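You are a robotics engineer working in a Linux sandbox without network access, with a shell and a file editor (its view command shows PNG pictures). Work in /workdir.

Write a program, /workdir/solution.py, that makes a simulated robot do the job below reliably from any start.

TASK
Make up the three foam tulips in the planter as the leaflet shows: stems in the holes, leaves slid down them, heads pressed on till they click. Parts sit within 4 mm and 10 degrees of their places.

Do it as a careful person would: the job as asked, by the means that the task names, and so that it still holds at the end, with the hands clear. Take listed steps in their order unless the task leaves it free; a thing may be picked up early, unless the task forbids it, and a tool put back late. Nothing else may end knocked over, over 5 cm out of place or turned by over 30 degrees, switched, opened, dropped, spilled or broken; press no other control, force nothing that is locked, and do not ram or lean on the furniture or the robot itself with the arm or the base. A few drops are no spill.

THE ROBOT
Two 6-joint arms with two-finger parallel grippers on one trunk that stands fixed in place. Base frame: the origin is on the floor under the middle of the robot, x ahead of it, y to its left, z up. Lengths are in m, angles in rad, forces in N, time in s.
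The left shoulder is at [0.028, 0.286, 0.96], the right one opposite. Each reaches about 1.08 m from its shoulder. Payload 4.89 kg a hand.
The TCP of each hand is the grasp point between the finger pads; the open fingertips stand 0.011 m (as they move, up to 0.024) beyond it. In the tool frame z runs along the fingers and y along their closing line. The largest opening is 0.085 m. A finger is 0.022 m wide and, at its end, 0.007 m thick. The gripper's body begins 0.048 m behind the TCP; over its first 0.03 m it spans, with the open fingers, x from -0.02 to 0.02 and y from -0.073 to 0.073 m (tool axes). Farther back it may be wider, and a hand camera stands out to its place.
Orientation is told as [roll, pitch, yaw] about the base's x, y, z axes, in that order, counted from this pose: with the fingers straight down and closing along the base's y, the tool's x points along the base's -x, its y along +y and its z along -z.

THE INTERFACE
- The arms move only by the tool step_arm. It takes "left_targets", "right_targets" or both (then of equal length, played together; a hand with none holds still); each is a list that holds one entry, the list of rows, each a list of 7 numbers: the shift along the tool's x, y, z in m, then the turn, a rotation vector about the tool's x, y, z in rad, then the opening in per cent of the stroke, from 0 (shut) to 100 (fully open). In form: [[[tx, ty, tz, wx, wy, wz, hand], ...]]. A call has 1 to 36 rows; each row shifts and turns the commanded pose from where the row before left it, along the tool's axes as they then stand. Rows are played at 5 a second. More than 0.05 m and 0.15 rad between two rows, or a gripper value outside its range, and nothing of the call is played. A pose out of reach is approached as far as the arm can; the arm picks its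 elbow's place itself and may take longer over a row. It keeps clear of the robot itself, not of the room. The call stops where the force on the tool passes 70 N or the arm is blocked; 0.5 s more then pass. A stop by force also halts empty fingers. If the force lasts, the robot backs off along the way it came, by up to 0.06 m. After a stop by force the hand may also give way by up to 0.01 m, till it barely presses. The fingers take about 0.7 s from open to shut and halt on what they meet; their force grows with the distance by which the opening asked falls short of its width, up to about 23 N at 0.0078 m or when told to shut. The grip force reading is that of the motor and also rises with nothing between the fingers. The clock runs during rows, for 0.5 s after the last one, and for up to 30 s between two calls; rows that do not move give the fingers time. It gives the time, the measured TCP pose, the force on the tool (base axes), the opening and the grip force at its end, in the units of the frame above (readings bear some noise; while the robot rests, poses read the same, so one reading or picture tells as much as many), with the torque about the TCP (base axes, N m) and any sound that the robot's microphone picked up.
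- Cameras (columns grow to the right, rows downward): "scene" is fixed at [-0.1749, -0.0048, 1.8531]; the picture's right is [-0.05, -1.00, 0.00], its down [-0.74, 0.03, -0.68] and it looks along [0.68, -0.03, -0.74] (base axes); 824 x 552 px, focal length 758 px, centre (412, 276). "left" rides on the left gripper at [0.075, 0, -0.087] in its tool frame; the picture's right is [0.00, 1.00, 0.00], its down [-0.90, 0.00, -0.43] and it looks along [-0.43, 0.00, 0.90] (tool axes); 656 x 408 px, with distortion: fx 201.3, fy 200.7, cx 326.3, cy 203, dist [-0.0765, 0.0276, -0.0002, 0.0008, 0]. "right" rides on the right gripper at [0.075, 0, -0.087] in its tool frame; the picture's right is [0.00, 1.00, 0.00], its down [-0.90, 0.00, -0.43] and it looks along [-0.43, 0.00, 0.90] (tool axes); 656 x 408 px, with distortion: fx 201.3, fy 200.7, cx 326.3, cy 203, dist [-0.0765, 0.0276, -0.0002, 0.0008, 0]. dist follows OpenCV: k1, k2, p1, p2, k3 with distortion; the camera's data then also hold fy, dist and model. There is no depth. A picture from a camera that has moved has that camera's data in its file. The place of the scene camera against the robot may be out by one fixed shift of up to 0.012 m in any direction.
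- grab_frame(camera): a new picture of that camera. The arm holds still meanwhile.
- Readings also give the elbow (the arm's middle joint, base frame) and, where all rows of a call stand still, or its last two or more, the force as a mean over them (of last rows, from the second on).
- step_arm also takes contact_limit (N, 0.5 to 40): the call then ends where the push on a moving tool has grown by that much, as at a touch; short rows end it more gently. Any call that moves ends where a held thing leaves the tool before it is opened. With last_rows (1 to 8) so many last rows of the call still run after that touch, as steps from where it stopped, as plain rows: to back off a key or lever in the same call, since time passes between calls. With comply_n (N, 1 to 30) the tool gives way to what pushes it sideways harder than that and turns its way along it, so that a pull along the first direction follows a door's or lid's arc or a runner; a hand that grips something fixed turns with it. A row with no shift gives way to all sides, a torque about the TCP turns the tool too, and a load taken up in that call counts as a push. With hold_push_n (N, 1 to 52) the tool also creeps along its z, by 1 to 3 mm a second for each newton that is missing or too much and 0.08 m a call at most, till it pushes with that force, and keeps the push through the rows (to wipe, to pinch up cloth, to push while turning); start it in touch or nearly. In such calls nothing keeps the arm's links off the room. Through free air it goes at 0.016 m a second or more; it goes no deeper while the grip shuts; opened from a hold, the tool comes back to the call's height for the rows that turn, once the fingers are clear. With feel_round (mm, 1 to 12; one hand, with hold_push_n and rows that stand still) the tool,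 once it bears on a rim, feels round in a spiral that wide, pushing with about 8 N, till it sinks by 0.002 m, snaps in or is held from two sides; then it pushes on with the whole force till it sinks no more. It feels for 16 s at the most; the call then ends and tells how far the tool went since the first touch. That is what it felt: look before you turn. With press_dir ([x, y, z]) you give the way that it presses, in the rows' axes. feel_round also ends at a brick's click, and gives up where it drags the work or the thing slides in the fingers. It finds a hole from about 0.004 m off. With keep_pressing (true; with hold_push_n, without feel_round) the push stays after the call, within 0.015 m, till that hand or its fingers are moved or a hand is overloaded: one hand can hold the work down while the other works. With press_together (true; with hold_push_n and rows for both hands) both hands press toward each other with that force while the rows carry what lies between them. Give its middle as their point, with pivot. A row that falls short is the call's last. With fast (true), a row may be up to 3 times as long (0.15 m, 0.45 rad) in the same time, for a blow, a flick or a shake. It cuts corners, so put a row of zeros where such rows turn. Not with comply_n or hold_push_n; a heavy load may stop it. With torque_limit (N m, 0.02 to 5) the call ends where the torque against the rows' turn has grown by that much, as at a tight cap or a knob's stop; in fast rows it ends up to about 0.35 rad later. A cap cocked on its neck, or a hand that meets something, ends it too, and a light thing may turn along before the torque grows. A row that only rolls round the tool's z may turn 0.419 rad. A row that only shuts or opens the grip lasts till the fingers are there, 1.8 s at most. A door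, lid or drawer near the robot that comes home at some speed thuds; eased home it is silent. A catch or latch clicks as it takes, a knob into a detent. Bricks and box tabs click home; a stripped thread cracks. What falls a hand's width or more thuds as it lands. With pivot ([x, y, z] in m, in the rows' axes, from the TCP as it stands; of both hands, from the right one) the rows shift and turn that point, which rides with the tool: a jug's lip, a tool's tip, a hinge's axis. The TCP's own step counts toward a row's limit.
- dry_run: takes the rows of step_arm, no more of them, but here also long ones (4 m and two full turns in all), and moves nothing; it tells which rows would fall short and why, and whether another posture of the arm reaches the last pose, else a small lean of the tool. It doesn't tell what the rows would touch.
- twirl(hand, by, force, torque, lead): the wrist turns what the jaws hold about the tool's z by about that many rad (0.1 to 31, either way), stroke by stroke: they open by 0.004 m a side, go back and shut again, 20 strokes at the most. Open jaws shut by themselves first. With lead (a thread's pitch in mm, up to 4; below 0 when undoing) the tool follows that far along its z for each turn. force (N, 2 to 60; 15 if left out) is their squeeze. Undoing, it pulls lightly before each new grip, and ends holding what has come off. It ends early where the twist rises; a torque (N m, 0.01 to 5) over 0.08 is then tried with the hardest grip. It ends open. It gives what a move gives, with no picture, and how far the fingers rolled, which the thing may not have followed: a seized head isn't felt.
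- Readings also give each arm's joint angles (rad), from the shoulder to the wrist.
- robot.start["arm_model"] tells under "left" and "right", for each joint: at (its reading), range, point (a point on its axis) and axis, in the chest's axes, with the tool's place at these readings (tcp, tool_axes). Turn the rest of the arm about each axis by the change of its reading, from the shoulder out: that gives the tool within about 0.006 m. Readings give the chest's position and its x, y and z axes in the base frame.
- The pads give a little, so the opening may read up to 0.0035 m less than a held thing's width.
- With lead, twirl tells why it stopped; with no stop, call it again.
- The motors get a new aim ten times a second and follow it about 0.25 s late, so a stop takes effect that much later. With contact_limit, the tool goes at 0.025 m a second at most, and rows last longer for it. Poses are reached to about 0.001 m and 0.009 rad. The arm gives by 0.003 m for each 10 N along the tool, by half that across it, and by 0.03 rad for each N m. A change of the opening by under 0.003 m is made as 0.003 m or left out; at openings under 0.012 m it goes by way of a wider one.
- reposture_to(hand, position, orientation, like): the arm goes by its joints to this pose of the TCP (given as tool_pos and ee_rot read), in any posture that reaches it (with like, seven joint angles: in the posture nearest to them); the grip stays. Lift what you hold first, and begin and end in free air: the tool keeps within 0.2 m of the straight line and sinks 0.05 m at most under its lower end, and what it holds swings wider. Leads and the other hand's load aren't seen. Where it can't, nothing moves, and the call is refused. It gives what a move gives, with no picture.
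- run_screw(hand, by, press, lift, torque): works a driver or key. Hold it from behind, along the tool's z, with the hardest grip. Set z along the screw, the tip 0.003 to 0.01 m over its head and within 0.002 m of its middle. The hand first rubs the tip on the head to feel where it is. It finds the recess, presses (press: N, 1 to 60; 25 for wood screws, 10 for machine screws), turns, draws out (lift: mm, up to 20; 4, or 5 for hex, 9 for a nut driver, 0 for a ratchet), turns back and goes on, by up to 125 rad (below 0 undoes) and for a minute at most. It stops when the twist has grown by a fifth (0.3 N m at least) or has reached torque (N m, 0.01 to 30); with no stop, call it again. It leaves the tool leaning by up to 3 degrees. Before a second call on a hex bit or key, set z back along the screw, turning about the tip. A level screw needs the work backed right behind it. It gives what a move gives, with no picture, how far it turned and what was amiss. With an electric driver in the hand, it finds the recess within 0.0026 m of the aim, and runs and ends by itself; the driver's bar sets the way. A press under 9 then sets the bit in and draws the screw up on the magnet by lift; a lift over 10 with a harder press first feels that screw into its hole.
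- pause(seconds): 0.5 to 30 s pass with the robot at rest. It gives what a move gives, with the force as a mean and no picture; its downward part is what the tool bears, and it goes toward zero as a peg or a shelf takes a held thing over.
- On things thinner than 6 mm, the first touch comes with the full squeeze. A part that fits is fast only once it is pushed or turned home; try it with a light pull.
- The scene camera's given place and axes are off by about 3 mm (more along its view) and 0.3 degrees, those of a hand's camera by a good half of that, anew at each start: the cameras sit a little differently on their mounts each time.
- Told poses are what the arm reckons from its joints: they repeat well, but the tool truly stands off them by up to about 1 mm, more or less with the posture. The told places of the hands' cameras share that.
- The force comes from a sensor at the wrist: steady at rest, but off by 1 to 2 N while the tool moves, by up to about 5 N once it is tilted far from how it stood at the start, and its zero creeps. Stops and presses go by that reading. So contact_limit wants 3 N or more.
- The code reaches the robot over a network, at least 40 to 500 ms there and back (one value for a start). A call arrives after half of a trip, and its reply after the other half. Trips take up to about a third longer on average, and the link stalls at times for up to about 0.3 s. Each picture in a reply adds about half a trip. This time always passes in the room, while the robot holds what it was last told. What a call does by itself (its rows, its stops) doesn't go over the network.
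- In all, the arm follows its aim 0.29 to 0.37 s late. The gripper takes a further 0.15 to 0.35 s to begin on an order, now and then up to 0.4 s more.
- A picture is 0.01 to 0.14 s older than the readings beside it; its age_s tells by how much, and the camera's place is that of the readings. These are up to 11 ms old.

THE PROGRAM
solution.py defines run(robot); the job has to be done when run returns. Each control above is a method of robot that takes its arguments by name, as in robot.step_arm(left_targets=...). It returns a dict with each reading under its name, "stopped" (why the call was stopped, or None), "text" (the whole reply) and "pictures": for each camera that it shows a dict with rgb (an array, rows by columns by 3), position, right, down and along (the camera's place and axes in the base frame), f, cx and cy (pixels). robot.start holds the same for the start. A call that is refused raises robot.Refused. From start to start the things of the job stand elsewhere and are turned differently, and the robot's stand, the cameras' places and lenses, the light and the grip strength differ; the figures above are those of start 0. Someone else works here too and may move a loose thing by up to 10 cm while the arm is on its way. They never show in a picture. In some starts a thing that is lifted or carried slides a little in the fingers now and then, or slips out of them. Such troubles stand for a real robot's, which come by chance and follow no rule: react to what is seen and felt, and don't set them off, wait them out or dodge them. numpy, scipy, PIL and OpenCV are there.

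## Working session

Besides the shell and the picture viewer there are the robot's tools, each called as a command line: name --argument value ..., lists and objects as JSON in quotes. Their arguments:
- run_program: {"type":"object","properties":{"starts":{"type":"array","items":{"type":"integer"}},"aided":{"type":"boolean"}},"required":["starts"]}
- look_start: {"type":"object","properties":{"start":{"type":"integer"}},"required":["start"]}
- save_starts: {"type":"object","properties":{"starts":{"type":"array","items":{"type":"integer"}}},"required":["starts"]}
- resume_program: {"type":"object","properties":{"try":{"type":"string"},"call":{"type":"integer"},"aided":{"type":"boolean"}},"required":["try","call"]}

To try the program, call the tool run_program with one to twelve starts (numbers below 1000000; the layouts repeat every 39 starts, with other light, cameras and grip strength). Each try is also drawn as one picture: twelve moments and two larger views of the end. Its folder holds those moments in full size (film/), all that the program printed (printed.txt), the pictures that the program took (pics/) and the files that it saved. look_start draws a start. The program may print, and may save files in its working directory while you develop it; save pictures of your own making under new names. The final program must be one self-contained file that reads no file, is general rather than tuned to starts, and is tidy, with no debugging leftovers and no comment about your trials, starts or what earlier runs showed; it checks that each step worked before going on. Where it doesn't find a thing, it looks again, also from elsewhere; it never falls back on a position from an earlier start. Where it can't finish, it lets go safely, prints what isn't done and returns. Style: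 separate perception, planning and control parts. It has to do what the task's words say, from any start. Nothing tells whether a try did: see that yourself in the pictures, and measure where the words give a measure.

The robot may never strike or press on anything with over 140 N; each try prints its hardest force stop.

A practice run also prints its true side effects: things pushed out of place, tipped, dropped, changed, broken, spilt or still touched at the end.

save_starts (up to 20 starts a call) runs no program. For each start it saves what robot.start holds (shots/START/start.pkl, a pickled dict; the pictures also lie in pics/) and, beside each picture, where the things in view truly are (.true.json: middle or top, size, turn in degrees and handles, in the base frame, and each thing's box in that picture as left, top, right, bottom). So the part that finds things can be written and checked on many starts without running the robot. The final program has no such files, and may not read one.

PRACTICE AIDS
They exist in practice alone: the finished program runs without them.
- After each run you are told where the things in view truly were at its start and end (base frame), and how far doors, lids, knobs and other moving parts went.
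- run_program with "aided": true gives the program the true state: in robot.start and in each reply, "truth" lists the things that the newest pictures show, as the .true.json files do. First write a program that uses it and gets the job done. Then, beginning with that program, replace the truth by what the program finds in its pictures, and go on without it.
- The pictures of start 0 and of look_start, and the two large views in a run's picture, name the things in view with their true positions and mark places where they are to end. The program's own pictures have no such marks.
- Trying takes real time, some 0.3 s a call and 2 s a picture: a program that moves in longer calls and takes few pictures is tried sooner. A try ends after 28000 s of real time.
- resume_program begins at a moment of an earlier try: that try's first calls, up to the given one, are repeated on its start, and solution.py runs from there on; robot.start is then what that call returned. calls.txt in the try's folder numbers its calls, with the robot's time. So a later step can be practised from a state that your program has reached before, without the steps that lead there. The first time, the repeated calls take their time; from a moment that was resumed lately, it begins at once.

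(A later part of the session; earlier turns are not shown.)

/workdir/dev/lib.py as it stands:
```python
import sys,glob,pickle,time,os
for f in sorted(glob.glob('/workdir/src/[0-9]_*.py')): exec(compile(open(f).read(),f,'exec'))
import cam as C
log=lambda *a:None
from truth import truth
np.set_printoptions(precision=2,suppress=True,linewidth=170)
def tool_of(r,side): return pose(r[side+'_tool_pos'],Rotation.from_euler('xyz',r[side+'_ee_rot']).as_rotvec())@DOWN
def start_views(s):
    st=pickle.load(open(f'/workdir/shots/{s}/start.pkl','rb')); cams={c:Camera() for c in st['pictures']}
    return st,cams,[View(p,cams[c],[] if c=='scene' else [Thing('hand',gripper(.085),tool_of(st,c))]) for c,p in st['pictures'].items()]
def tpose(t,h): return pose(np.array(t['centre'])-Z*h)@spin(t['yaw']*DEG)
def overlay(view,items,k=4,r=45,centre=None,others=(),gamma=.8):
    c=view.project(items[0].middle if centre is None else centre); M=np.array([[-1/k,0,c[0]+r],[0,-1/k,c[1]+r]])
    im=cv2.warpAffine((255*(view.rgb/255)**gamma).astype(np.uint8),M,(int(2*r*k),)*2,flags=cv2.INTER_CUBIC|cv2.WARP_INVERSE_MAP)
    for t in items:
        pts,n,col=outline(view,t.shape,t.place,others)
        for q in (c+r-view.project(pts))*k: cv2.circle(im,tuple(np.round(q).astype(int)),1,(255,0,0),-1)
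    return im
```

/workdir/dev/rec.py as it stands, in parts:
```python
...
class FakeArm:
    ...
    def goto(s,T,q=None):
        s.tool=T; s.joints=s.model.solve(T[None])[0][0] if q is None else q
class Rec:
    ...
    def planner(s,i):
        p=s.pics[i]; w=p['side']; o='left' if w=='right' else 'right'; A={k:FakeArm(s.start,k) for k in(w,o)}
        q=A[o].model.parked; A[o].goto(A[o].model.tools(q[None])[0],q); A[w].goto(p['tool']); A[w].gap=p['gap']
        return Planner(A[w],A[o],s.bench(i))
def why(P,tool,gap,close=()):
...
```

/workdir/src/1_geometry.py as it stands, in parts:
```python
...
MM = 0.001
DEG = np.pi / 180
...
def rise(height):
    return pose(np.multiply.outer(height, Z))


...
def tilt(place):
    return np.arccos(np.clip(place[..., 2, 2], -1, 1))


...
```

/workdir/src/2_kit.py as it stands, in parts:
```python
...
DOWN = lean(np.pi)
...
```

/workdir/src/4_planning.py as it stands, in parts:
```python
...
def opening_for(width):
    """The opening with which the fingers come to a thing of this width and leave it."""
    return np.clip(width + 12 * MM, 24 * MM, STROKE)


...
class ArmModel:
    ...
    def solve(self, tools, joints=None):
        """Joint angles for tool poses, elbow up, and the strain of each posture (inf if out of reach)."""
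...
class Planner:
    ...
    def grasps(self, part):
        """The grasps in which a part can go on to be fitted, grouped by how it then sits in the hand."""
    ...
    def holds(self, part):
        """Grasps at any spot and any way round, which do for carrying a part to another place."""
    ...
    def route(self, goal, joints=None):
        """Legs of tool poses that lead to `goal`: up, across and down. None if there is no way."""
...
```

```bash
cd /workdir/runs; awk '$1>=216 && $1<=228' 012_start6/log.txt | grep -v cand | cut -c1-165; echo; awk '$1>=263 && $1<=274' 012_start3/log.txt | grep -v cand | cut -c1-165;  echo; awk '$1>=146 && $1<=155' 012_start3/log.txt | grep -v cand | cut -c1-165; grep -h "gap\|grip" 00[4-8]*/printed.txt | cut -c1-200 | head -30
```

```text
216 p62     mv 4  e [-0.4 0.0 0.2] 0.00 F [0.3 0.3 -0.2] gap 0.00 26.80 t 448.60  
216 p62 PICK <white e[-0.8 1.2 -1.0] t0.2/0.0> 0.03 slant 0.00 w 34.50
217 p62     mv 2  e [0.1 0.0 -0.1] 0.00 F [0.2 0.3 -0.3] gap 47.30 0.10 t 450.90  
218 p62     mv 12  e [0.9 -0.6 -0.6] 0.34 F [0.6 0.2 0.2] gap 47.30 0.10 t 454.10  
219 p63   refit 0.77 1.00 <white e[-1.3 1.7 -1.0] t0.4/0.0>
220 p63     mv 2  e [-0.6 -0.1 0.4] 0.42 F [0.5 0.2 -0.2] gap 47.30 0.00 t 455.60  
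221 p63     mv 15 5 e [-0.4 0.5 -0.5] 0.43 F [0.1 -0.1 0.5] gap 47.30 0.10 t 459.40  
222 p63     mv 2  e [-0.0 -0.5 -0.2] 0.22 F [0.3 0.2 0.6] gap 47.30 0.00 t 460.60  
223 p63     mv 2  e [-0.1 0.0 0.5] 0.00 F [0.3 0.0 0.1] gap 30.40 1.70 t 462.90 stopped in row 2 (right hand): the held thing left the tool; the commanded  
223 p63 SETBACK a move was stopped: stopped in row 2 (right hand): the held thing left the tool; the commanded pose is now the measured one
224 p63     mv 2  e [0.0 0.0 0.0] 0.00 F [0.2 0.0 0.0] gap 85.20 0.10 t 464.70  
225 p63     mv 23  e [0.7 -0.7 -0.7] 0.12 F [-0.2 0.6 -0.2] gap 85.20 0.10 t 470.40  
227 p64     mv 9  e [-0.2 0.3 0.6] 0.19 F [0.0 0.5 -0.5] gap 85.20 0.00 t 473.60  

263 p82     mv 4  e [-0.3 0.4 -0.5] 0.00 F [0.6 0.3 -1.1] gap 0.00 33.10 t 532.50  
263 p82 PICK <white e[-1.0 -0.0 -0.4] t0.4/0.0> 0.04 slant 0.00 w 34.50
264 p82     mv 2  e [0.1 0.1 -0.1] 0.00 F [0.5 0.2 -0.9] gap 46.40 0.00 t 534.70  
265 p82     mv 10  e [0.3 -0.2 -0.5] 0.28 F [0.4 0.0 -0.4] gap 46.40 0.10 t 537.50  
266 p83   refit 0.66 1.00 <white e[-1.3 0.1 -0.4] t0.5/0.0>
267 p83     mv 2  e [0.5 0.3 0.8] 0.13 F [-0.1 0.1 -1.3] gap 46.40 0.10 t 538.80  
268 p83     mv 15 5 e [0.5 0.3 0.3] 0.13 F [0.2 0.1 -1.2] gap 46.40 0.10 t 542.50  
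269 p83     mv 2  e [-0.5 -0.4 0.2] 0.13 F [0.2 0.7 -0.7] gap 46.40 0.00 t 543.60  
270 p83     mv 2  e [0.6 0.4 -0.6] 0.13 F [0.1 0.3 -0.8] gap 46.40 0.10 t 544.60  
271 p83     mv 2  e [-0.7 -0.6 0.5] 0.51 F [0.2 -0.1 -0.9] gap 46.40 0.10 t 545.70  
272 p83     mv 2  e [0.3 0.0 -0.7] 0.00 F [0.4 0.0 -1.0] gap 30.40 2.40 t 547.60 stopped in row 2 (right hand): the held thing left the tool; the commanded  
272 p83 SETBACK a move was stopped: stopped in row 2 (right hand): the held thing left the tool; the commanded pose is now the measured one
273 p83     mv 2  e [0.0 0.0 0.0] 0.13 F [0.3 -0.1 -0.7] gap 85.20 0.20 t 549.50  
274 p83     mv 18  e [-0.5 0.3 0.0] 0.22 F [-0.1 -0.4 -1.1] gap 85.20 0.00 t 554.10  

146 p44   planter 0.95 [-0.0 -0.1 0.0] 0.07
146 p44   measure ('leaf', 0) 0.88 [1.0 1.0 1.0] <leaf e[-0.9 -0.1 1.6] t0.5/0.0 y-0.4> off 0.79 -1.69
146 p44   measure ('leaf', 1) 0.85 [1.0 1.0 1.0] <leaf e[-1.0 -0.2 1.4] t0.2/0.0 y0.2> off 0.43 2.92
146 p44   measure ('leaf', 2) 0.86 [1.0 1.0 0.9] <leaf e[-1.1 -0.1 1.2] t0.7/0.0 y0.5> off 0.98 1.16
146 p44 PICK <pink e[-0.4 -0.2 0.8] t97.1/97.0> 4.86 slant 97.11 w 38.72
147 p44     mv 2  e [0.1 0.0 0.2] 0.00 F [0.8 0.6 -0.3] gap 51.20 0.10 t 274.40  
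148 p44     mv 9  e [0.5 0.2 -0.2] 0.38 F [1.0 0.2 -0.7] gap 51.20 0.00 t 277.00  
149 p45   refit 0.85 1.00 <pink e[-0.9 -0.2 0.8] t97.1/97.0>
150 p45     mv 2  e [-0.4 -0.6 -0.1] 0.39 F [0.8 -0.1 -0.2] gap 51.20 0.00 t 278.20  
151 p45     mv 14 5 e [-0.1 0.2 0.4] 0.27 F [0.5 -0.2 -0.3] gap 51.20 0.10 t 281.70  
152 p45     mv 2  e [0.0 -0.1 0.0] 0.00 F [0.5 0.1 -0.1] gap 34.50 0.00 t 283.40  
153 p45     mv 10 8 e [-0.3 -0.1 -0.2] 0.27 F [0.2 0.3 -0.5] gap 34.50 0.00 t 286.00  
154 p45     mv 4  e [-0.3 -0.2 0.6] 0.58 F [-0.3 0.0 -0.6] gap 34.50 0.00 t 287.50  
155 p46   held 0.09 0.16 34.50 <pink e[-7.0 6.2 76.4] t97.3/97.0> d [-0.0 0.5 0.5]
move [0.4  0.45 1.1 ] err [ 0.4 -0.1  0. ] [-0.17 -0.17 -0.  ] F [0.1 0.  0.4] gap 0.0853 t 2.4 None []
left_finger_gap: 0.0853
left_grip_force: 0.0
right_finger_gap: 0.0853
right_grip_force: 0.0
move [ 0.62 -0.05  1.05] err [0.3 0.3 0.5] [0.08 0.08 0.01] F [ 0.1 -0.6  0.2] gap 0.0853 t 4.9 None []
move [0.7151 0.0622 0.945 ] err [ 0.1 -0.2  0.1] [ 0.11  0.11 -0.2 ] F [-0.4  1.   1.1] gap 0.0853 t 7.4 None []
move [ 0.8346 -0.0299  0.8575] err [ 0.4 -0.3  0.1] [ 0.11  0.11 -0.2 ] F [-0.4  1.   1. ] gap 0.0853 t 9.8 None []
move [0.7627 0.0395 0.8575] err [-0.4 -0.4  0.1] [ 0.11  0.11 -0.2 ] F [-0.5  0.4  1. ] gap 0.0853 t 11.8 None []
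move [0.6908 0.109  0.8575] err [ 0.3 -0.5  0.1] [ 0.11  0.11 -0.2 ] F [0.  0.5 0.6] gap 0.0853 t 13.7 None []
move [0.6188 0.1785 0.8575] err [ 0.3 -0.1  0.5] [ 0.11  0.11 -0.2 ] F [0.2 0.6 0.4] gap 0.0853 t 15.7 None []
move [0.8002 0.0784 0.9475] err [-0.  -0.7 -0.2] [ 0.11  0.11 -0.2 ] F [-1.2  1.2  0.6] gap 0.0853 t 18.3 None []
move [0.6923 0.1826 0.9475] err [ 0.3 -0.4  0.3] [ 0.11  0.11 -0.2 ] F [-0.2  0.4  0.7] gap 0.0853 t 20.5 None []
move [ 0.65 -0.1   1.  ] err [ 0.  -0.6  0.6] [ 0.53 -0.03 -0.22] F [0.7 0.3 0.5] gap 0.0853 t 23.2 None []
move [ 0.7455 -0.0878  0.8945] err [-0.1 -0.  -0. ] [ 0.04  0.04 -0.18] F [0.2 0.2 0.8] gap 0.0853 t 24.9 None []
move [ 0.7455 -0.0878  0.8445] err [-0.3  0.2  0.5] [ 0.07 -0.09 -0.12] F [0.4 0.4 0.7] gap 0.0853 t 26.5 None []
move [ 0.7455 -0.0878  0.8945] err [-0.5 -0.2  0.2] [ 0.11 -0.13 -0.18] F [-0.4  0.1  0.4] gap 0.0853 t 28.1 None []
move [ 0.7459 -0.089   0.8945] err [ 0.1 -0.7  0.3] [ 0.   -0.11  0.11] F [-0.1  0.3  0.4] gap 0.0853 t 29.9 None []
move [ 0.7459 -0.089   0.8445] err [ 0.  -0.3  0.1] [-0.11 -0.11  0.17] F [-0.1 -0.1  0.7] gap 0.0853 t 31.4 None []
move [ 0.7459 -0.089   0.8945] err [ 0.1 -0.2  0.5] [ 0.   -0.17  0.17] F [ 0.   0.  -0.3] gap 0.0853 t 33.2 None []
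move [ 0.6675 -0.1628  0.8765] err [-0.2 -0.   0.2] [ 0.02 -0.21 -0.01] F [0.5 0.5 0.3] gap 0.0853 t 35.1 None []
move [ 0.6675 -0.1628  0.8265] err [-0.1  0.1 -0.3] [-0.09 -0.07 -0.12] F [0.3 0.2 0.7] gap 0.0853 t 36.6 None []
move [ 0.6675 -0.1628  0.8765] err [-0.4 -0.  -0. ] [-0.1  -0.23 -0.12] F [ 0.2  0.3 -0.1] gap 0.0853 t 38.2 None []
move [ 0.6082 -0.1015  0.8855] err [-0.1 -0.6  0.4] [-0.15 -0.27 -0.07] F [ 0.1 -0.3 -0.1] gap 0.0853 t 39.7 None []
move [ 0.6082 -0.1015  0.8355] err [0.  0.  0.1] [-0.09 -0.07 -0.01] F [-0.1 -0.2  0.7] gap 0.0853 t 41.2 None []
move [ 0.6082 -0.1015  0.8855] err [-0.2 -0.1  0.3] [ 0.    0.   -0.01] F [ 0.  -0.4 -0.1] gap 0.0853 t 42.8 None []
move [ 0.8403 -0.215   0.9646] err [ 0.3 -0.4 -0.5] [ 0.23  0.23 -0.  ] F [ 0.1  0.3 -0.1] gap 0.0853 t 45.1 None []
move [ 0.8403 -0.215   0.9146] err [ 0.  -0.6  0.1] [0.17 0.   0.11] F [ 0.9 -0.1  0.6] gap 0.0853 t 46.6 None []
move [ 0.8403 -0.215   0.9646] err [ 0.  -0.5 -0.3] [0.17 0.   0.11] F [-0.2 -0.1 -0.3] gap 0.0853 t 48.3 None []
move [0.4  0.45 1.1 ] err [ 0.4 -0.1  0. ] [-0.17 -0.17 -0.  ] F [0.1 0.  0.4] gap 0.0853 t 2.4 None []
```

```bash
cd /workdir/runs; for d in 005_start0 006_start0 007_start5 008_start7; do echo $d; grep -hE "gap 0.0(2[0-9]|3[0-9])" $d/printed.txt | cut -c1-210 | grep -E "grip|snap|left the" | head -14; done; grep -n "grip(" 00[5-8]*/solution.py | cut -c1-200 | head -30
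```

```text
005_start0
006_start0
007_start5
008_start7
```

```bash
cd /workdir/runs; for d in 005_start0 006_start0 007_start5 008_start7; do echo $d; grep -nE "gap 0.0(2[0-9]|3[0-9])" $d/printed.txt | cut -c1-170 | awk 'NR%3==0' | tail -9; done; tail -25 008_start7/solution.py | cut -c1-170
```

```text
005_start0
76:move [ 0.7761 -0.1273  0.97  ] err [ 0.1  0.8 -0.3] [ 0.    0.   -0.31] F [ 0.1 -0.2  0.2] gap 0.0348 t 51.1 None []
86:move [ 0.7761 -0.1273  0.95  ] err [-0.   1.1 -0.6] [0.   0.   0.04] F [ 0.1 -0.1  0.7] gap 0.0215 t 67.8 None []
92:move [ 0.7751 -0.1273  0.91  ] err [ 0.1  0.5 -0.6] [0.   0.   0.04] F [-0.1 -0.2  1. ] gap 0.0345 t 72.8 None []
98:move [ 0.7751 -0.1273  0.904 ] err [ 0.3  0.8 -0.7] [0.   0.   0.04] F [-0.2  0.   0.6] gap 0.0345 t 77.3 None []
104:move [ 0.7751 -0.1273  0.898 ] err [ 0.3  0.9 -0.5] [0.   0.   0.04] F [ 0.2 -0.1  0.6] gap 0.0345 t 81.9 None []
110:move [ 0.7751 -0.1273  0.892 ] err [0.7 1.  3.7] [ 0.06 -0.25 -0.02] F [0.5 0.1 8.4] gap 0.0345 t 86.3 None []
006_start0
5:move [ 0.7751 -0.1273  0.8855] err [1.3 0.7 8.9] [-0.06 -0.2  -0.06] F [ 0.   0.1 17.1] gap 0.0345 t 91.7 None []
11:move [ 0.7751 -0.1273  0.881 ] err [ 2.2  1.4 12.9] [-0.07 -0.36 -0.06] F [-0.3 -0.2 24.4] gap 0.0345 t 95.7 None []
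17:move [ 0.7751 -0.1273  0.8765] err [ 2.2  1.4 14.9] [ 0.11 -0.58 -0.05] F [ 0.3  0.1 28. ] gap 0.034 t 99.5 None []
23:move [ 0.7751 -0.1273  0.872 ] err [ 2.6  1.  14.3] [ 0.11 -0.58  0.  ] F [ 0.4  0.2 26.2] gap 0.0335 t 103.5 None []
30:move [ 0.7777 -0.1263  0.8903] err [ 0.6  0.7 -0.2] [ 0.01  0.08 -0.06] F [ 0.7  0.3 -0.2] gap 0.0335 t 108.0 None []
007_start5
179:move [ 0.7384 -0.0644  0.934 ] err [-0.7  0.  -0. ] [0. 0. 0.] F [ 0.2  0.1 -0.8] gap 0.0331 t 167.1 None []
184:move [ 0.7428 -0.0686  0.934 ] err [-0.5 -0.7 -0.2] [0. 0. 0.] F [-0.1  0.5  0. ] gap 0.0331 t 171.4 None []
189:move [ 0.7385 -0.0687  0.934 ] err [ 0.4  0.1 -0.1] [0. 0. 0.] F [ 0.   0.5 -0.6] gap 0.0331 t 174.8 None []
194:move [ 0.7377 -0.0637  0.934 ] err [ 0.1  0.4 -0.2] [0. 0. 0.] F [-0.3  0.1 -0.6] gap 0.0331 t 178.2 None []
199:move [ 0.7435 -0.0693  0.934 ] err [-0.7  0.6 -0.2] [0. 0. 0.] F [-0.7  0.3 -0.8] gap 0.0331 t 182.6 None []
204:move [ 0.7434 -0.0636  0.934 ] err [-0.4 -0.4 -0.6] [0. 0. 0.] F [-0.4 -0.3 -0.6] gap 0.0331 t 186.0 None []
209:move [ 0.737 -0.063  0.934] err [ 0.5  0.3 -0.7] [ 0.08 -0.08 -0.  ] F [ 0.6  0.1 -0.7] gap 0.0331 t 189.4 None []
214:move [ 0.7371 -0.0701  0.934 ] err [-0.8  0.   0.1] [0. 0. 0.] F [ 0.1  0.8 -0.4] gap 0.0331 t 193.8 None []
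219:move [ 0.7406 -0.0665  0.934 ] err [-0.4 -0.8 -0.3] [0. 0. 0.] F [-0.2  0.2 -0.6] gap 0.0331 t 197.1 None []
008_start7
        for pitch,d in ((0,.2),(-30,.19)):
            view(A,lf,d,yaw,pitch,'leaf')
    for yaw in (0,45,90):
        A.move(lf+Z*.2,ori(np.radians(yaw))); R=A.cR
        A.move(lf+Z*.075-R@[.075,0,0],hold=1); rec.shot(A,'leaftop')
    A.move([.5,0,1.05],ori(0))
    for yaw in (0,40,80):
        view(A,np.array([.55,.21,.73]),.19,yaw,-5,'lying')
    A.move([.5,0,1.05],ori(0))
    for c in ([.67,-.14],[.74,-.2]):
        hd=np.array(near(s,'tulip head',np.array(c))['centre'])
        A.move(hd+Z*.2)
        for yaw in (0,50,90):
            for pitch,d in ((0,.19),(-30,.19)): view(A,hd,d,yaw,pitch,'head')
        A.move(hd+Z*.2,ori(.7)); A.move(hd+Z*.07-A.cR@[.075,0,0],hold=1); rec.shot(A,'headtop')
    A.move([.55,-.25,1.0],ori(0))
    for yaw in (20,):
        view(A,np.array([.84,-.25,.82]),.22,yaw,-35,'rack')
    A.move([.5,-.2,1.0],ori(0))
    for pos,yaw,pitch in (([.5,.05,.95],-90,-60),([.35,-.05,.95],-30,-60),([.6,.06,1.0],-100,-55)):
        if reach(L,pos,ori(np.radians(yaw),np.radians(pitch))):
            L.move([.35,.3,1.08]); L.move(pos,ori(np.radians(yaw),np.radians(pitch)),hold=1)
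            for g in (.085,.02):
                A.hand(g); rec.shot(L,'grip')
    rec.save()
```

```bash
cd /workdir/runs; sed -n 60,92p 005_start0/printed.txt | cut -c1-190; grep -n "hand(" 005_start0/solution.py 007_start5/solution.py | cut -c1-200; sed -n 150,180p 007_start5/printed.txt | cut -c1-190
```

```text
left_joint angles: [-0.492, -0.433, 0.0, 2.012, 1.58, 1.569, -0.492]
left_elbow: [-0.0939, 0.3299, 1.3462]
right_tool_pos: [0.7756, -0.126, 0.8653]
right_ee_rot: [0.0, 0.0, 0.239]
right_wrist_force: [-0.2, 0.0, 0.6]
right_torque: [0.04, -0.04, 0.01]
right_finger_gap: 0.0155
right_grip_force: 22.7
right_joint angles: [0.216, 0.787, 0.0, 1.183, 1.97, 1.571, -0.023]
right_elbow: [0.3521, -0.3491, 1.2602]
right joints allow a turn about the tool's z of: [2.967, -2.967]
chest position: [0.0001, 0.0, 0.96]
chest axes: [[1.0, 0.0, 0.0], [0.0, 1.0, 0.0], [0.0, 0.0, 1.0]]
   TRUE {'name': 'tulip leaf sleeve', 'centre': [0.776, -0.126, 0.88], 'size': [0.064, 0.019, 0.075], 'yaw': 14.0, 'tilt': 2, 'foot_top_z': [0.842, 0.919]}
hand 0.035 0.0348 0.0 49.3 None
   TRUE {'name': 'tulip leaf sleeve', 'centre': [0.776, -0.128, 0.813], 'size': [0.064, 0.019, 0.075], 'yaw': 15.0, 'tilt': 0, 'foot_top_z': [0.776, 0.851]}
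move [ 0.7761 -0.1273  0.97  ] err [ 0.1  0.8 -0.3] [ 0.    0.   -0.31] F [ 0.1 -0.2  0.2] gap 0.0348 t 51.1 None []
   TRUE {'name': 'tulip leaf sleeve', 'centre': [0.776, -0.128, 0.813], 'size': [0.064, 0.019, 0.075], 'yaw': 15.0, 'tilt': 0, 'foot_top_z': [0.776, 0.851]}
   TRUE {'name': 'tulip stem', 'centre': [0.776, -0.127, 0.798], 'size': [0.006, 0.006, 0.14], 'yaw': -70.0, 'tilt': 0, 'foot_top_z': [0.728, 0.868]}
move [ 0.666 -0.164  0.95 ] err [-0.1  0.5 -0.5] [ 0.02 -0.29 -0.02] F [0.2 0.3 0.6] gap 0.0348 t 53.9 None []
hand 0.06 0.06 0.1 55.6 None
move [ 0.666 -0.164  0.83 ] err [-0.1  0.9 -0.4] [-0.07  0.09  0.04] F [ 0.2 -0.2  0.7] gap 0.0595 t 57.0 None []
move [ 0.666 -0.164  0.762] err [ 0.2  0.8 -0.5] [0.   0.   0.04] F [0.  0.  0.8] gap 0.0595 t 61.0 None []
hand 0 0.0215 22.8 63.2 None
   TRUE {'name': 'tulip head', 'centre': [0.667, -0.164, 0.75], 'size': [0.035, 0.035, 0.06], 'yaw': -103.0, 'tilt': 1, 'foot_top_z': [0.72, 0.78]}
move [ 0.666 -0.164  0.95 ] err [-0.2  0.9  0.1] [0.   0.   0.04] F [ 0.  -0.2  0.1] gap 0.0215 t 66.4 None []
move [ 0.7761 -0.1273  0.95  ] err [-0.   1.1 -0.6] [0.   0.   0.04] F [ 0.1 -0.1  0.7] gap 0.0215 t 67.8 None []
   TRUE {'name': 'tulip head', 'centre': [0.777, -0.127, 0.938], 'size': [0.035, 0.035, 0.06], 'yaw': -103.0, 'tilt': 1, 'foot_top_z': [0.907, 0.968]}
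[-0.001  0.    -0.   ]
move [ 0.7751 -0.1273  0.914 ] err [ 0.5  0.7 -0.6] [0.   0.   0.04] F [ 0.2 -0.2  1. ] gap 0.0328 t 69.4 None []
move [ 0.7751 -0.1273  0.912 ] err [ 0.2  0.7 -0.6] [0.   0.   0.04] F [0.1 0.3 0.7] gap 0.0345 t 71.2 None []
[]
move [ 0.7751 -0.1273  0.91  ] err [ 0.1  0.5 -0.6] [0.   0.   0.04] F [-0.1 -0.2  1. ] gap 0.0345 t 72.8 None []
005_start0/solution.py:37:    def hand(s,gap):
005_start0/solution.py:59:    A.hand(.03)
005_start0/solution.py:62:    A.hand(0); show(A.shot('s2'),'tulip stem',st)
005_start0/solution.py:67:    A.hand(.03); show(A.shot('s6'),'tulip stem',h)
005_start0/solution.py:70:    A.move(lf+Z*.95,R); A.hand(.035); A.move(lf+Z*.82); A.shot('l0')
005_start0/solution.py:72:    A.hand(0); show(A.shot('l2'),'tulip leaf sleeve',lf)
005_start0/solution.py:80:    A.hand(.035); show(A.shot('l7'),'tulip leaf sleeve',h)
005_start0/solution.py:83:    A.move(hd+Z*.95,R); A.hand(.06); A.move(hd+Z*.83); A.shot('h0')
005_start0/solution.py:85:    A.hand(0); show(A.shot('h2'),'tulip head',hd)
005_start0/solution.py:94:    A.hand(.06); A.move(h+Z*1.0); r=A.shot('h6'); show(r,'tulip head',h); show(r,'tulip stem',h)
007_start5/solution.py:37:    def hand(s,gap):
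007_start5/solution.py:68:    A.hand(.03)
007_start5/solution.py:71:    A.hand(0)
007_start5/solution.py:79:    A.hand(.03)
007_start5/solution.py:82:    A.move(lf+Z*.97,R); A.hand(.03); A.move(lf+Z*.82)
007_start5/solution.py:84:    A.hand(0); show(A.shot('l2'),'tulip leaf sleeve',lf)
007_start5/solution.py:92:    A.hand(.035); show(A.shot('l7'),'tulip leaf sleeve',h)
007_start5/solution.py:95:    A.move(hd+Z*.97,R); A.hand(.06); A.move(hd+Z*.83)
007_start5/solution.py:97:    A.hand(0); show(A.shot('h2'),'tulip head',hd)
007_start5/solution.py:103:    A.hand(.06); A.move(h+Z*1.0); r=A.shot('h6'); show(r,'tulip head',h); show(r,'tulip stem',h)
007_start5/solution.py:104:    A.hand(.012)
hand 0.06 0.0601 0.2 136.4 None
move [ 0.64  -0.098  0.83 ] err [-0.8 -0.8  0.4] [0.27 0.45 0.28] F [-0.4  0.6  0.1] gap 0.0601 t 137.9 None []
move [ 0.64  -0.098  0.762] err [-0.5  0.2  0.1] [0.27 0.45 0.28] F [-0.6  0.2  0.5] gap 0.0601 t 141.3 None []
hand 0 0.0195 39.3 143.6 None
   TRUE tulip head ([0.639, -0.098, 0.75], -149.0, 1, [0.72, 0.78])
move [ 0.64  -0.098  0.97 ] err [ 0.2 -0.9  0. ] [0.27 0.45 0.28] F [-0.5  0.1 -0.9] gap 0.0195 t 146.6 None []
move [ 0.742 -0.065  0.97 ] err [-0.4 -0.5 -0.1] [0.27 0.45 0.28] F [-0.3 -0.1 -0.1] gap 0.0195 t 147.9 None []
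   TRUE tulip head ([0.742, -0.066, 0.957], -149.0, 1, [0.927, 0.987])
[-0.001 -0.001 -0.   ]
move [ 0.7406 -0.0665  0.934 ] err [-0.5 -0.5  0.1] [0.36 0.21 0.28] F [ 0.3 -0.4 -0.5] gap 0.0331 t 149.7 None []
move [ 0.7406 -0.0665  0.914 ] err [ 0.  -0.4  3. ] [0.36 0.21 0.28] F [0.3 0.3 0.9] gap 0.0331 t 151.9 stopped in row 7 (right hand): the force on the tool changed by as much as was asked; 
== PROBE tulip head (0, 0) depth 17.0 of 20.0 [0.3 0.3 0.9]
   TRUE tulip head ([0.74, -0.067, 0.907], -149.0, 7, [0.875, 0.939])
move [ 0.7406 -0.0669  0.934 ] err [-0.3  0.   0.2] [0. 0. 0.] F [-0.5  0.2 -1.2] gap 0.0331 t 153.0 None []
move [ 0.7392 -0.0651  0.934 ] err [-0.4  0.2  0.1] [0. 0. 0.] F [-0.1  0.6 -0.8] gap 0.0331 t 154.1 None []
move [ 0.7392 -0.0651  0.914 ] err [-0.2  0.1  3.3] [0. 0. 0.] F [-0.1  0.1  0.5] gap 0.0331 t 156.2 stopped in row 7 (right hand): the force on the tool changed by as much as was asked; the
== PROBE tulip head (2, 0) depth 16.7 of 20.0 [-0.1  0.1  0.5]
   TRUE tulip head ([0.739, -0.065, 0.907], -149.0, 7, [0.875, 0.939])
move [ 0.739 -0.065  0.934] err [ 0.1  0.  -0.1] [0. 0. 0.] F [ 0.1  0.6 -0.6] gap 0.0331 t 157.3 None []
move [ 0.742  -0.0679  0.934 ] err [-0.3  0.1 -0.3] [0. 0. 0.] F [ 0.   0.5 -0.4] gap 0.0331 t 158.4 None []
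move [ 0.742  -0.0679  0.914 ] err [-0.3  0.1  3.2] [0. 0. 0.] F [0.2 0.5 0.6] gap 0.0331 t 160.6 stopped in row 7 (right hand): the force on the tool changed by as much as was asked; the co
== PROBE tulip head (-2, 0) depth 16.8 of 20.0 [0.2 0.5 0.6]
   TRUE tulip head ([0.741, -0.068, 0.907], -149.0, 6, [0.875, 0.939])
move [ 0.7417 -0.0678  0.934 ] err [0.  0.1 0.1] [0. 0. 0.] F [-0.1  0.5 -0.9] gap 0.0331 t 161.7 None []
move [ 0.742  -0.0651  0.934 ] err [-0.1  0.6 -0.3] [-0.08  0.08  0.  ] F [-0.2  0.  -0.6] gap 0.0331 t 162.7 None []
move [ 0.742  -0.0651  0.914 ] err [0.3 0.5 3.1] [0. 0. 0.] F [-0.4  0.4  1.2] gap 0.0331 t 164.9 stopped in row 7 (right hand): the force on the tool changed by as much as was asked; the co
== PROBE tulip head (0, 2) depth 16.9 of 20.0 [-0.4  0.4  1.2]
   TRUE tulip head ([0.742, -0.065, 0.907], -149.0, 6, [0.874, 0.939])
move [ 0.7423 -0.0646  0.934 ] err [-1.  -0.3 -0.4] [0. 0. 0.] F [ 0.2  0.6 -1. ] gap 0.0331 t 166.0 None []
move [ 0.7384 -0.0644  0.934 ] err [-0.7  0.  -0. ] [0. 0. 0.] F [ 0.2  0.1 -0.8] gap 0.0331 t 167.1 None []
move [ 0.7384 -0.0644  0.914 ] err [-0.5  0.2  3.4] [0. 0. 0.] F [-0.1  0.6  0.6] gap 0.0331 t 169.2 stopped in row 7 (right hand): the force on the tool changed by as much as was asked; the
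```

```bash
cd /workdir/runs; grep -v '    mv' 012_start6/log.txt | awk '$1<=83' | grep -E 'held|ENTER|HOME|hole|measure' | cut -c1-130; awk '$1>=33 && $1<=38' 012_start6/log.txt | grep ' mv' | cut -c1-120; cd ../dev; cat > t23.py <<'E'
from rec import *
R=Rec('012_start0'); P=R.planner(78); B=P.bench; P.arm.goto(R.pics[77]['tool']); P.arm.gap=.0725
part=[p for p in B.loose if p.name=='pink'][0]
G=sorted(P.grasps(part)+P.holds(part),key=lambda g:g.cost)
for g in G[:6]:
    P.arm.gap=opening_for(g.width); goal=g.tool@rise(-.07); q=P.model.solve(goal[None])[0][0]
    print(round(g.cost,1),round(g.width/MM),round(tilt(g.tool@DOWN)/DEG),P.route(goal) is not None,why(P,goal,P.arm.gap),q,P.arm.joints)
E
python t23.py
```

```text
 29 p13   held 0.59 1.00 6.00 <stem e[-2.2 0.2 0.6] t1.1/1.0> d [-1.1 -0.4 0.4]
 31 p14   held 0.69 1.00 6.00 <stem e[-4.1 -0.6 0.1] t0.3/1.0> d [-1.8 0.4 0.3]
 31 p14   hole [-0.3 0.1 -2.0]
 33 p15   held 0.64 1.00 6.00 <stem e[-3.7 -1.6 0.6] t0.4/1.0> d [0.1 -0.0 -0.0]
 33 p15   hole None
 35 p15   ENTER 0.00 10.91
 37 p15   HOME 35.31
 40 p16   measure ('stem', 0) 0.70 [1.0] <stem e[-2.3 1.6 -0.0] t0.6/0.0> off 0.38 0.00
 48 p18   held 0.57 0.93 6.00 <stem e[-3.5 -0.7 -0.2] t1.3/1.0> d [-1.7 -0.1 0.6]
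 50 p19   held 0.65 1.00 5.60 <stem e[-3.1 -1.4 0.1] t0.3/1.0> d [0.0 -0.2 0.1]
 50 p19   hole [-0.6 0.0 -2.0]
 52 p20   held 0.69 1.00 5.60 <stem e[-3.0 -1.8 -0.4] t0.5/1.0> d [0.6 0.5 -0.3]
 52 p20   hole None
 54 p20   ENTER 0.00 11.65
 56 p20   HOME 34.87
 59 p21   measure ('stem', 2) 0.70 [1.0] <stem e[-1.3 1.6 -0.0] t0.3/0.0> off 0.29 0.00
 67 p23   held 0.51 1.00 6.00 <stem e[-3.5 -1.0 0.1] t0.8/1.0> d [-1.6 -0.6 0.6]
 69 p24   held 0.62 1.00 6.00 <stem e[-3.8 -2.1 0.3] t0.6/0.0> d [-0.6 0.4 0.0]
 69 p24   hole [0.1 -0.1 -2.0]
 71 p25   held 0.66 1.00 6.00 <stem e[-4.3 -1.4 -0.3] t0.2/1.0> d [-0.2 0.5 -0.1]
 71 p25   hole None
 73 p25   ENTER 0.00 1.61
 76 p26   held 0.65 1.00 6.00 <stem e[-3.7 -1.2 -0.2] t0.3/2.0> d [0.3 -0.1 -0.1]
 76 p26   hole None
 78 p26   ENTER 0.00 10.55
 80 p26   HOME 27.95
 83 p27   measure ('stem', 1) 0.76 [1.0] <stem e[-1.2 1.2 -0.1] t2.3/3.0> off 2.54 -0.01
 34 p15     mv 5 3.50 e [0.9 0.3 0.1] 0.54 F [0.2 0.0 -0.2] gap 6.00 30.80 t 84.90  
 35 p15     mv 9 3.50 e [-0.7 -0.4 0.1] 0.16 F [-0.7 -0.6 0.4] gap 6.00 30.60 t 87.50  
 36 p15     mv 8 6 e [-0.8 -0.2 6.2] 0.16 F [-0.4 -0.6 -2.4] gap 6.00 31.10 t 89.90 stopped in row 8 (right hand): the f
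 37 p15     mv 9 3.50 e [-0.5 -0.2 17.7] 0.08 F [-1.0 -0.7 -0.1] gap 6.00 31.70 t 91.20 stopped in row 3 (right hand): t
 38 p15     mv 2  e [0.0 0.0 -0.1] 0.00 F [0.2 0.2 0.2] gap 24.00 0.10 t 93.00  
9.1 60 40 False {'strain': 1.3, 'all': 20.0, 'floor': 64.9, 'trunk': 132} [1.01 1.24 0.56 1.62 2.25 1.86] [ 0.26  0.73  1.19  1.87  1.5  -2.1 ]
9.4 60 40 False {'strain': 1.3, 'all': 20.0, 'floor': 57.2, 'trunk': 124} [1.01 1.25 0.57 1.63 2.25 1.86] [ 0.26  0.73  1.19  1.87  1.5  -2.1 ]
12.8 60 40 True {'strain': 1.1, 'all': 20.0, 'floor': 57.0, 'trunk': 123} [1.   1.24 0.59 1.65 2.25 1.85] [ 0.26  0.73  1.19  1.87  1.5  -2.1 ]
15.5 60 40 True {'strain': 1.1, 'all': 20.0, 'floor': 62.5, 'trunk': 129} [1.   1.23 0.59 1.65 2.25 1.85] [ 0.26  0.73  1.19  1.87  1.5  -2.1 ]
16.8 60 40 True {'strain': 0.0, 'all': 20.0, 'floor': 64.8, 'trunk': 111} [1.02 1.08 0.95 2.05 2.27 1.53] [ 0.26  0.73  1.19  1.87  1.5  -2.1 ]
17.1 61 20 True {'strain': 0.0, 'all': 20.0, 'floor': 78.8, 'trunk': 163} [0.9  1.   0.97 2.02 1.92 1.41] [ 0.26  0.73  1.19  1.87  1.5  -2.1 ]
```

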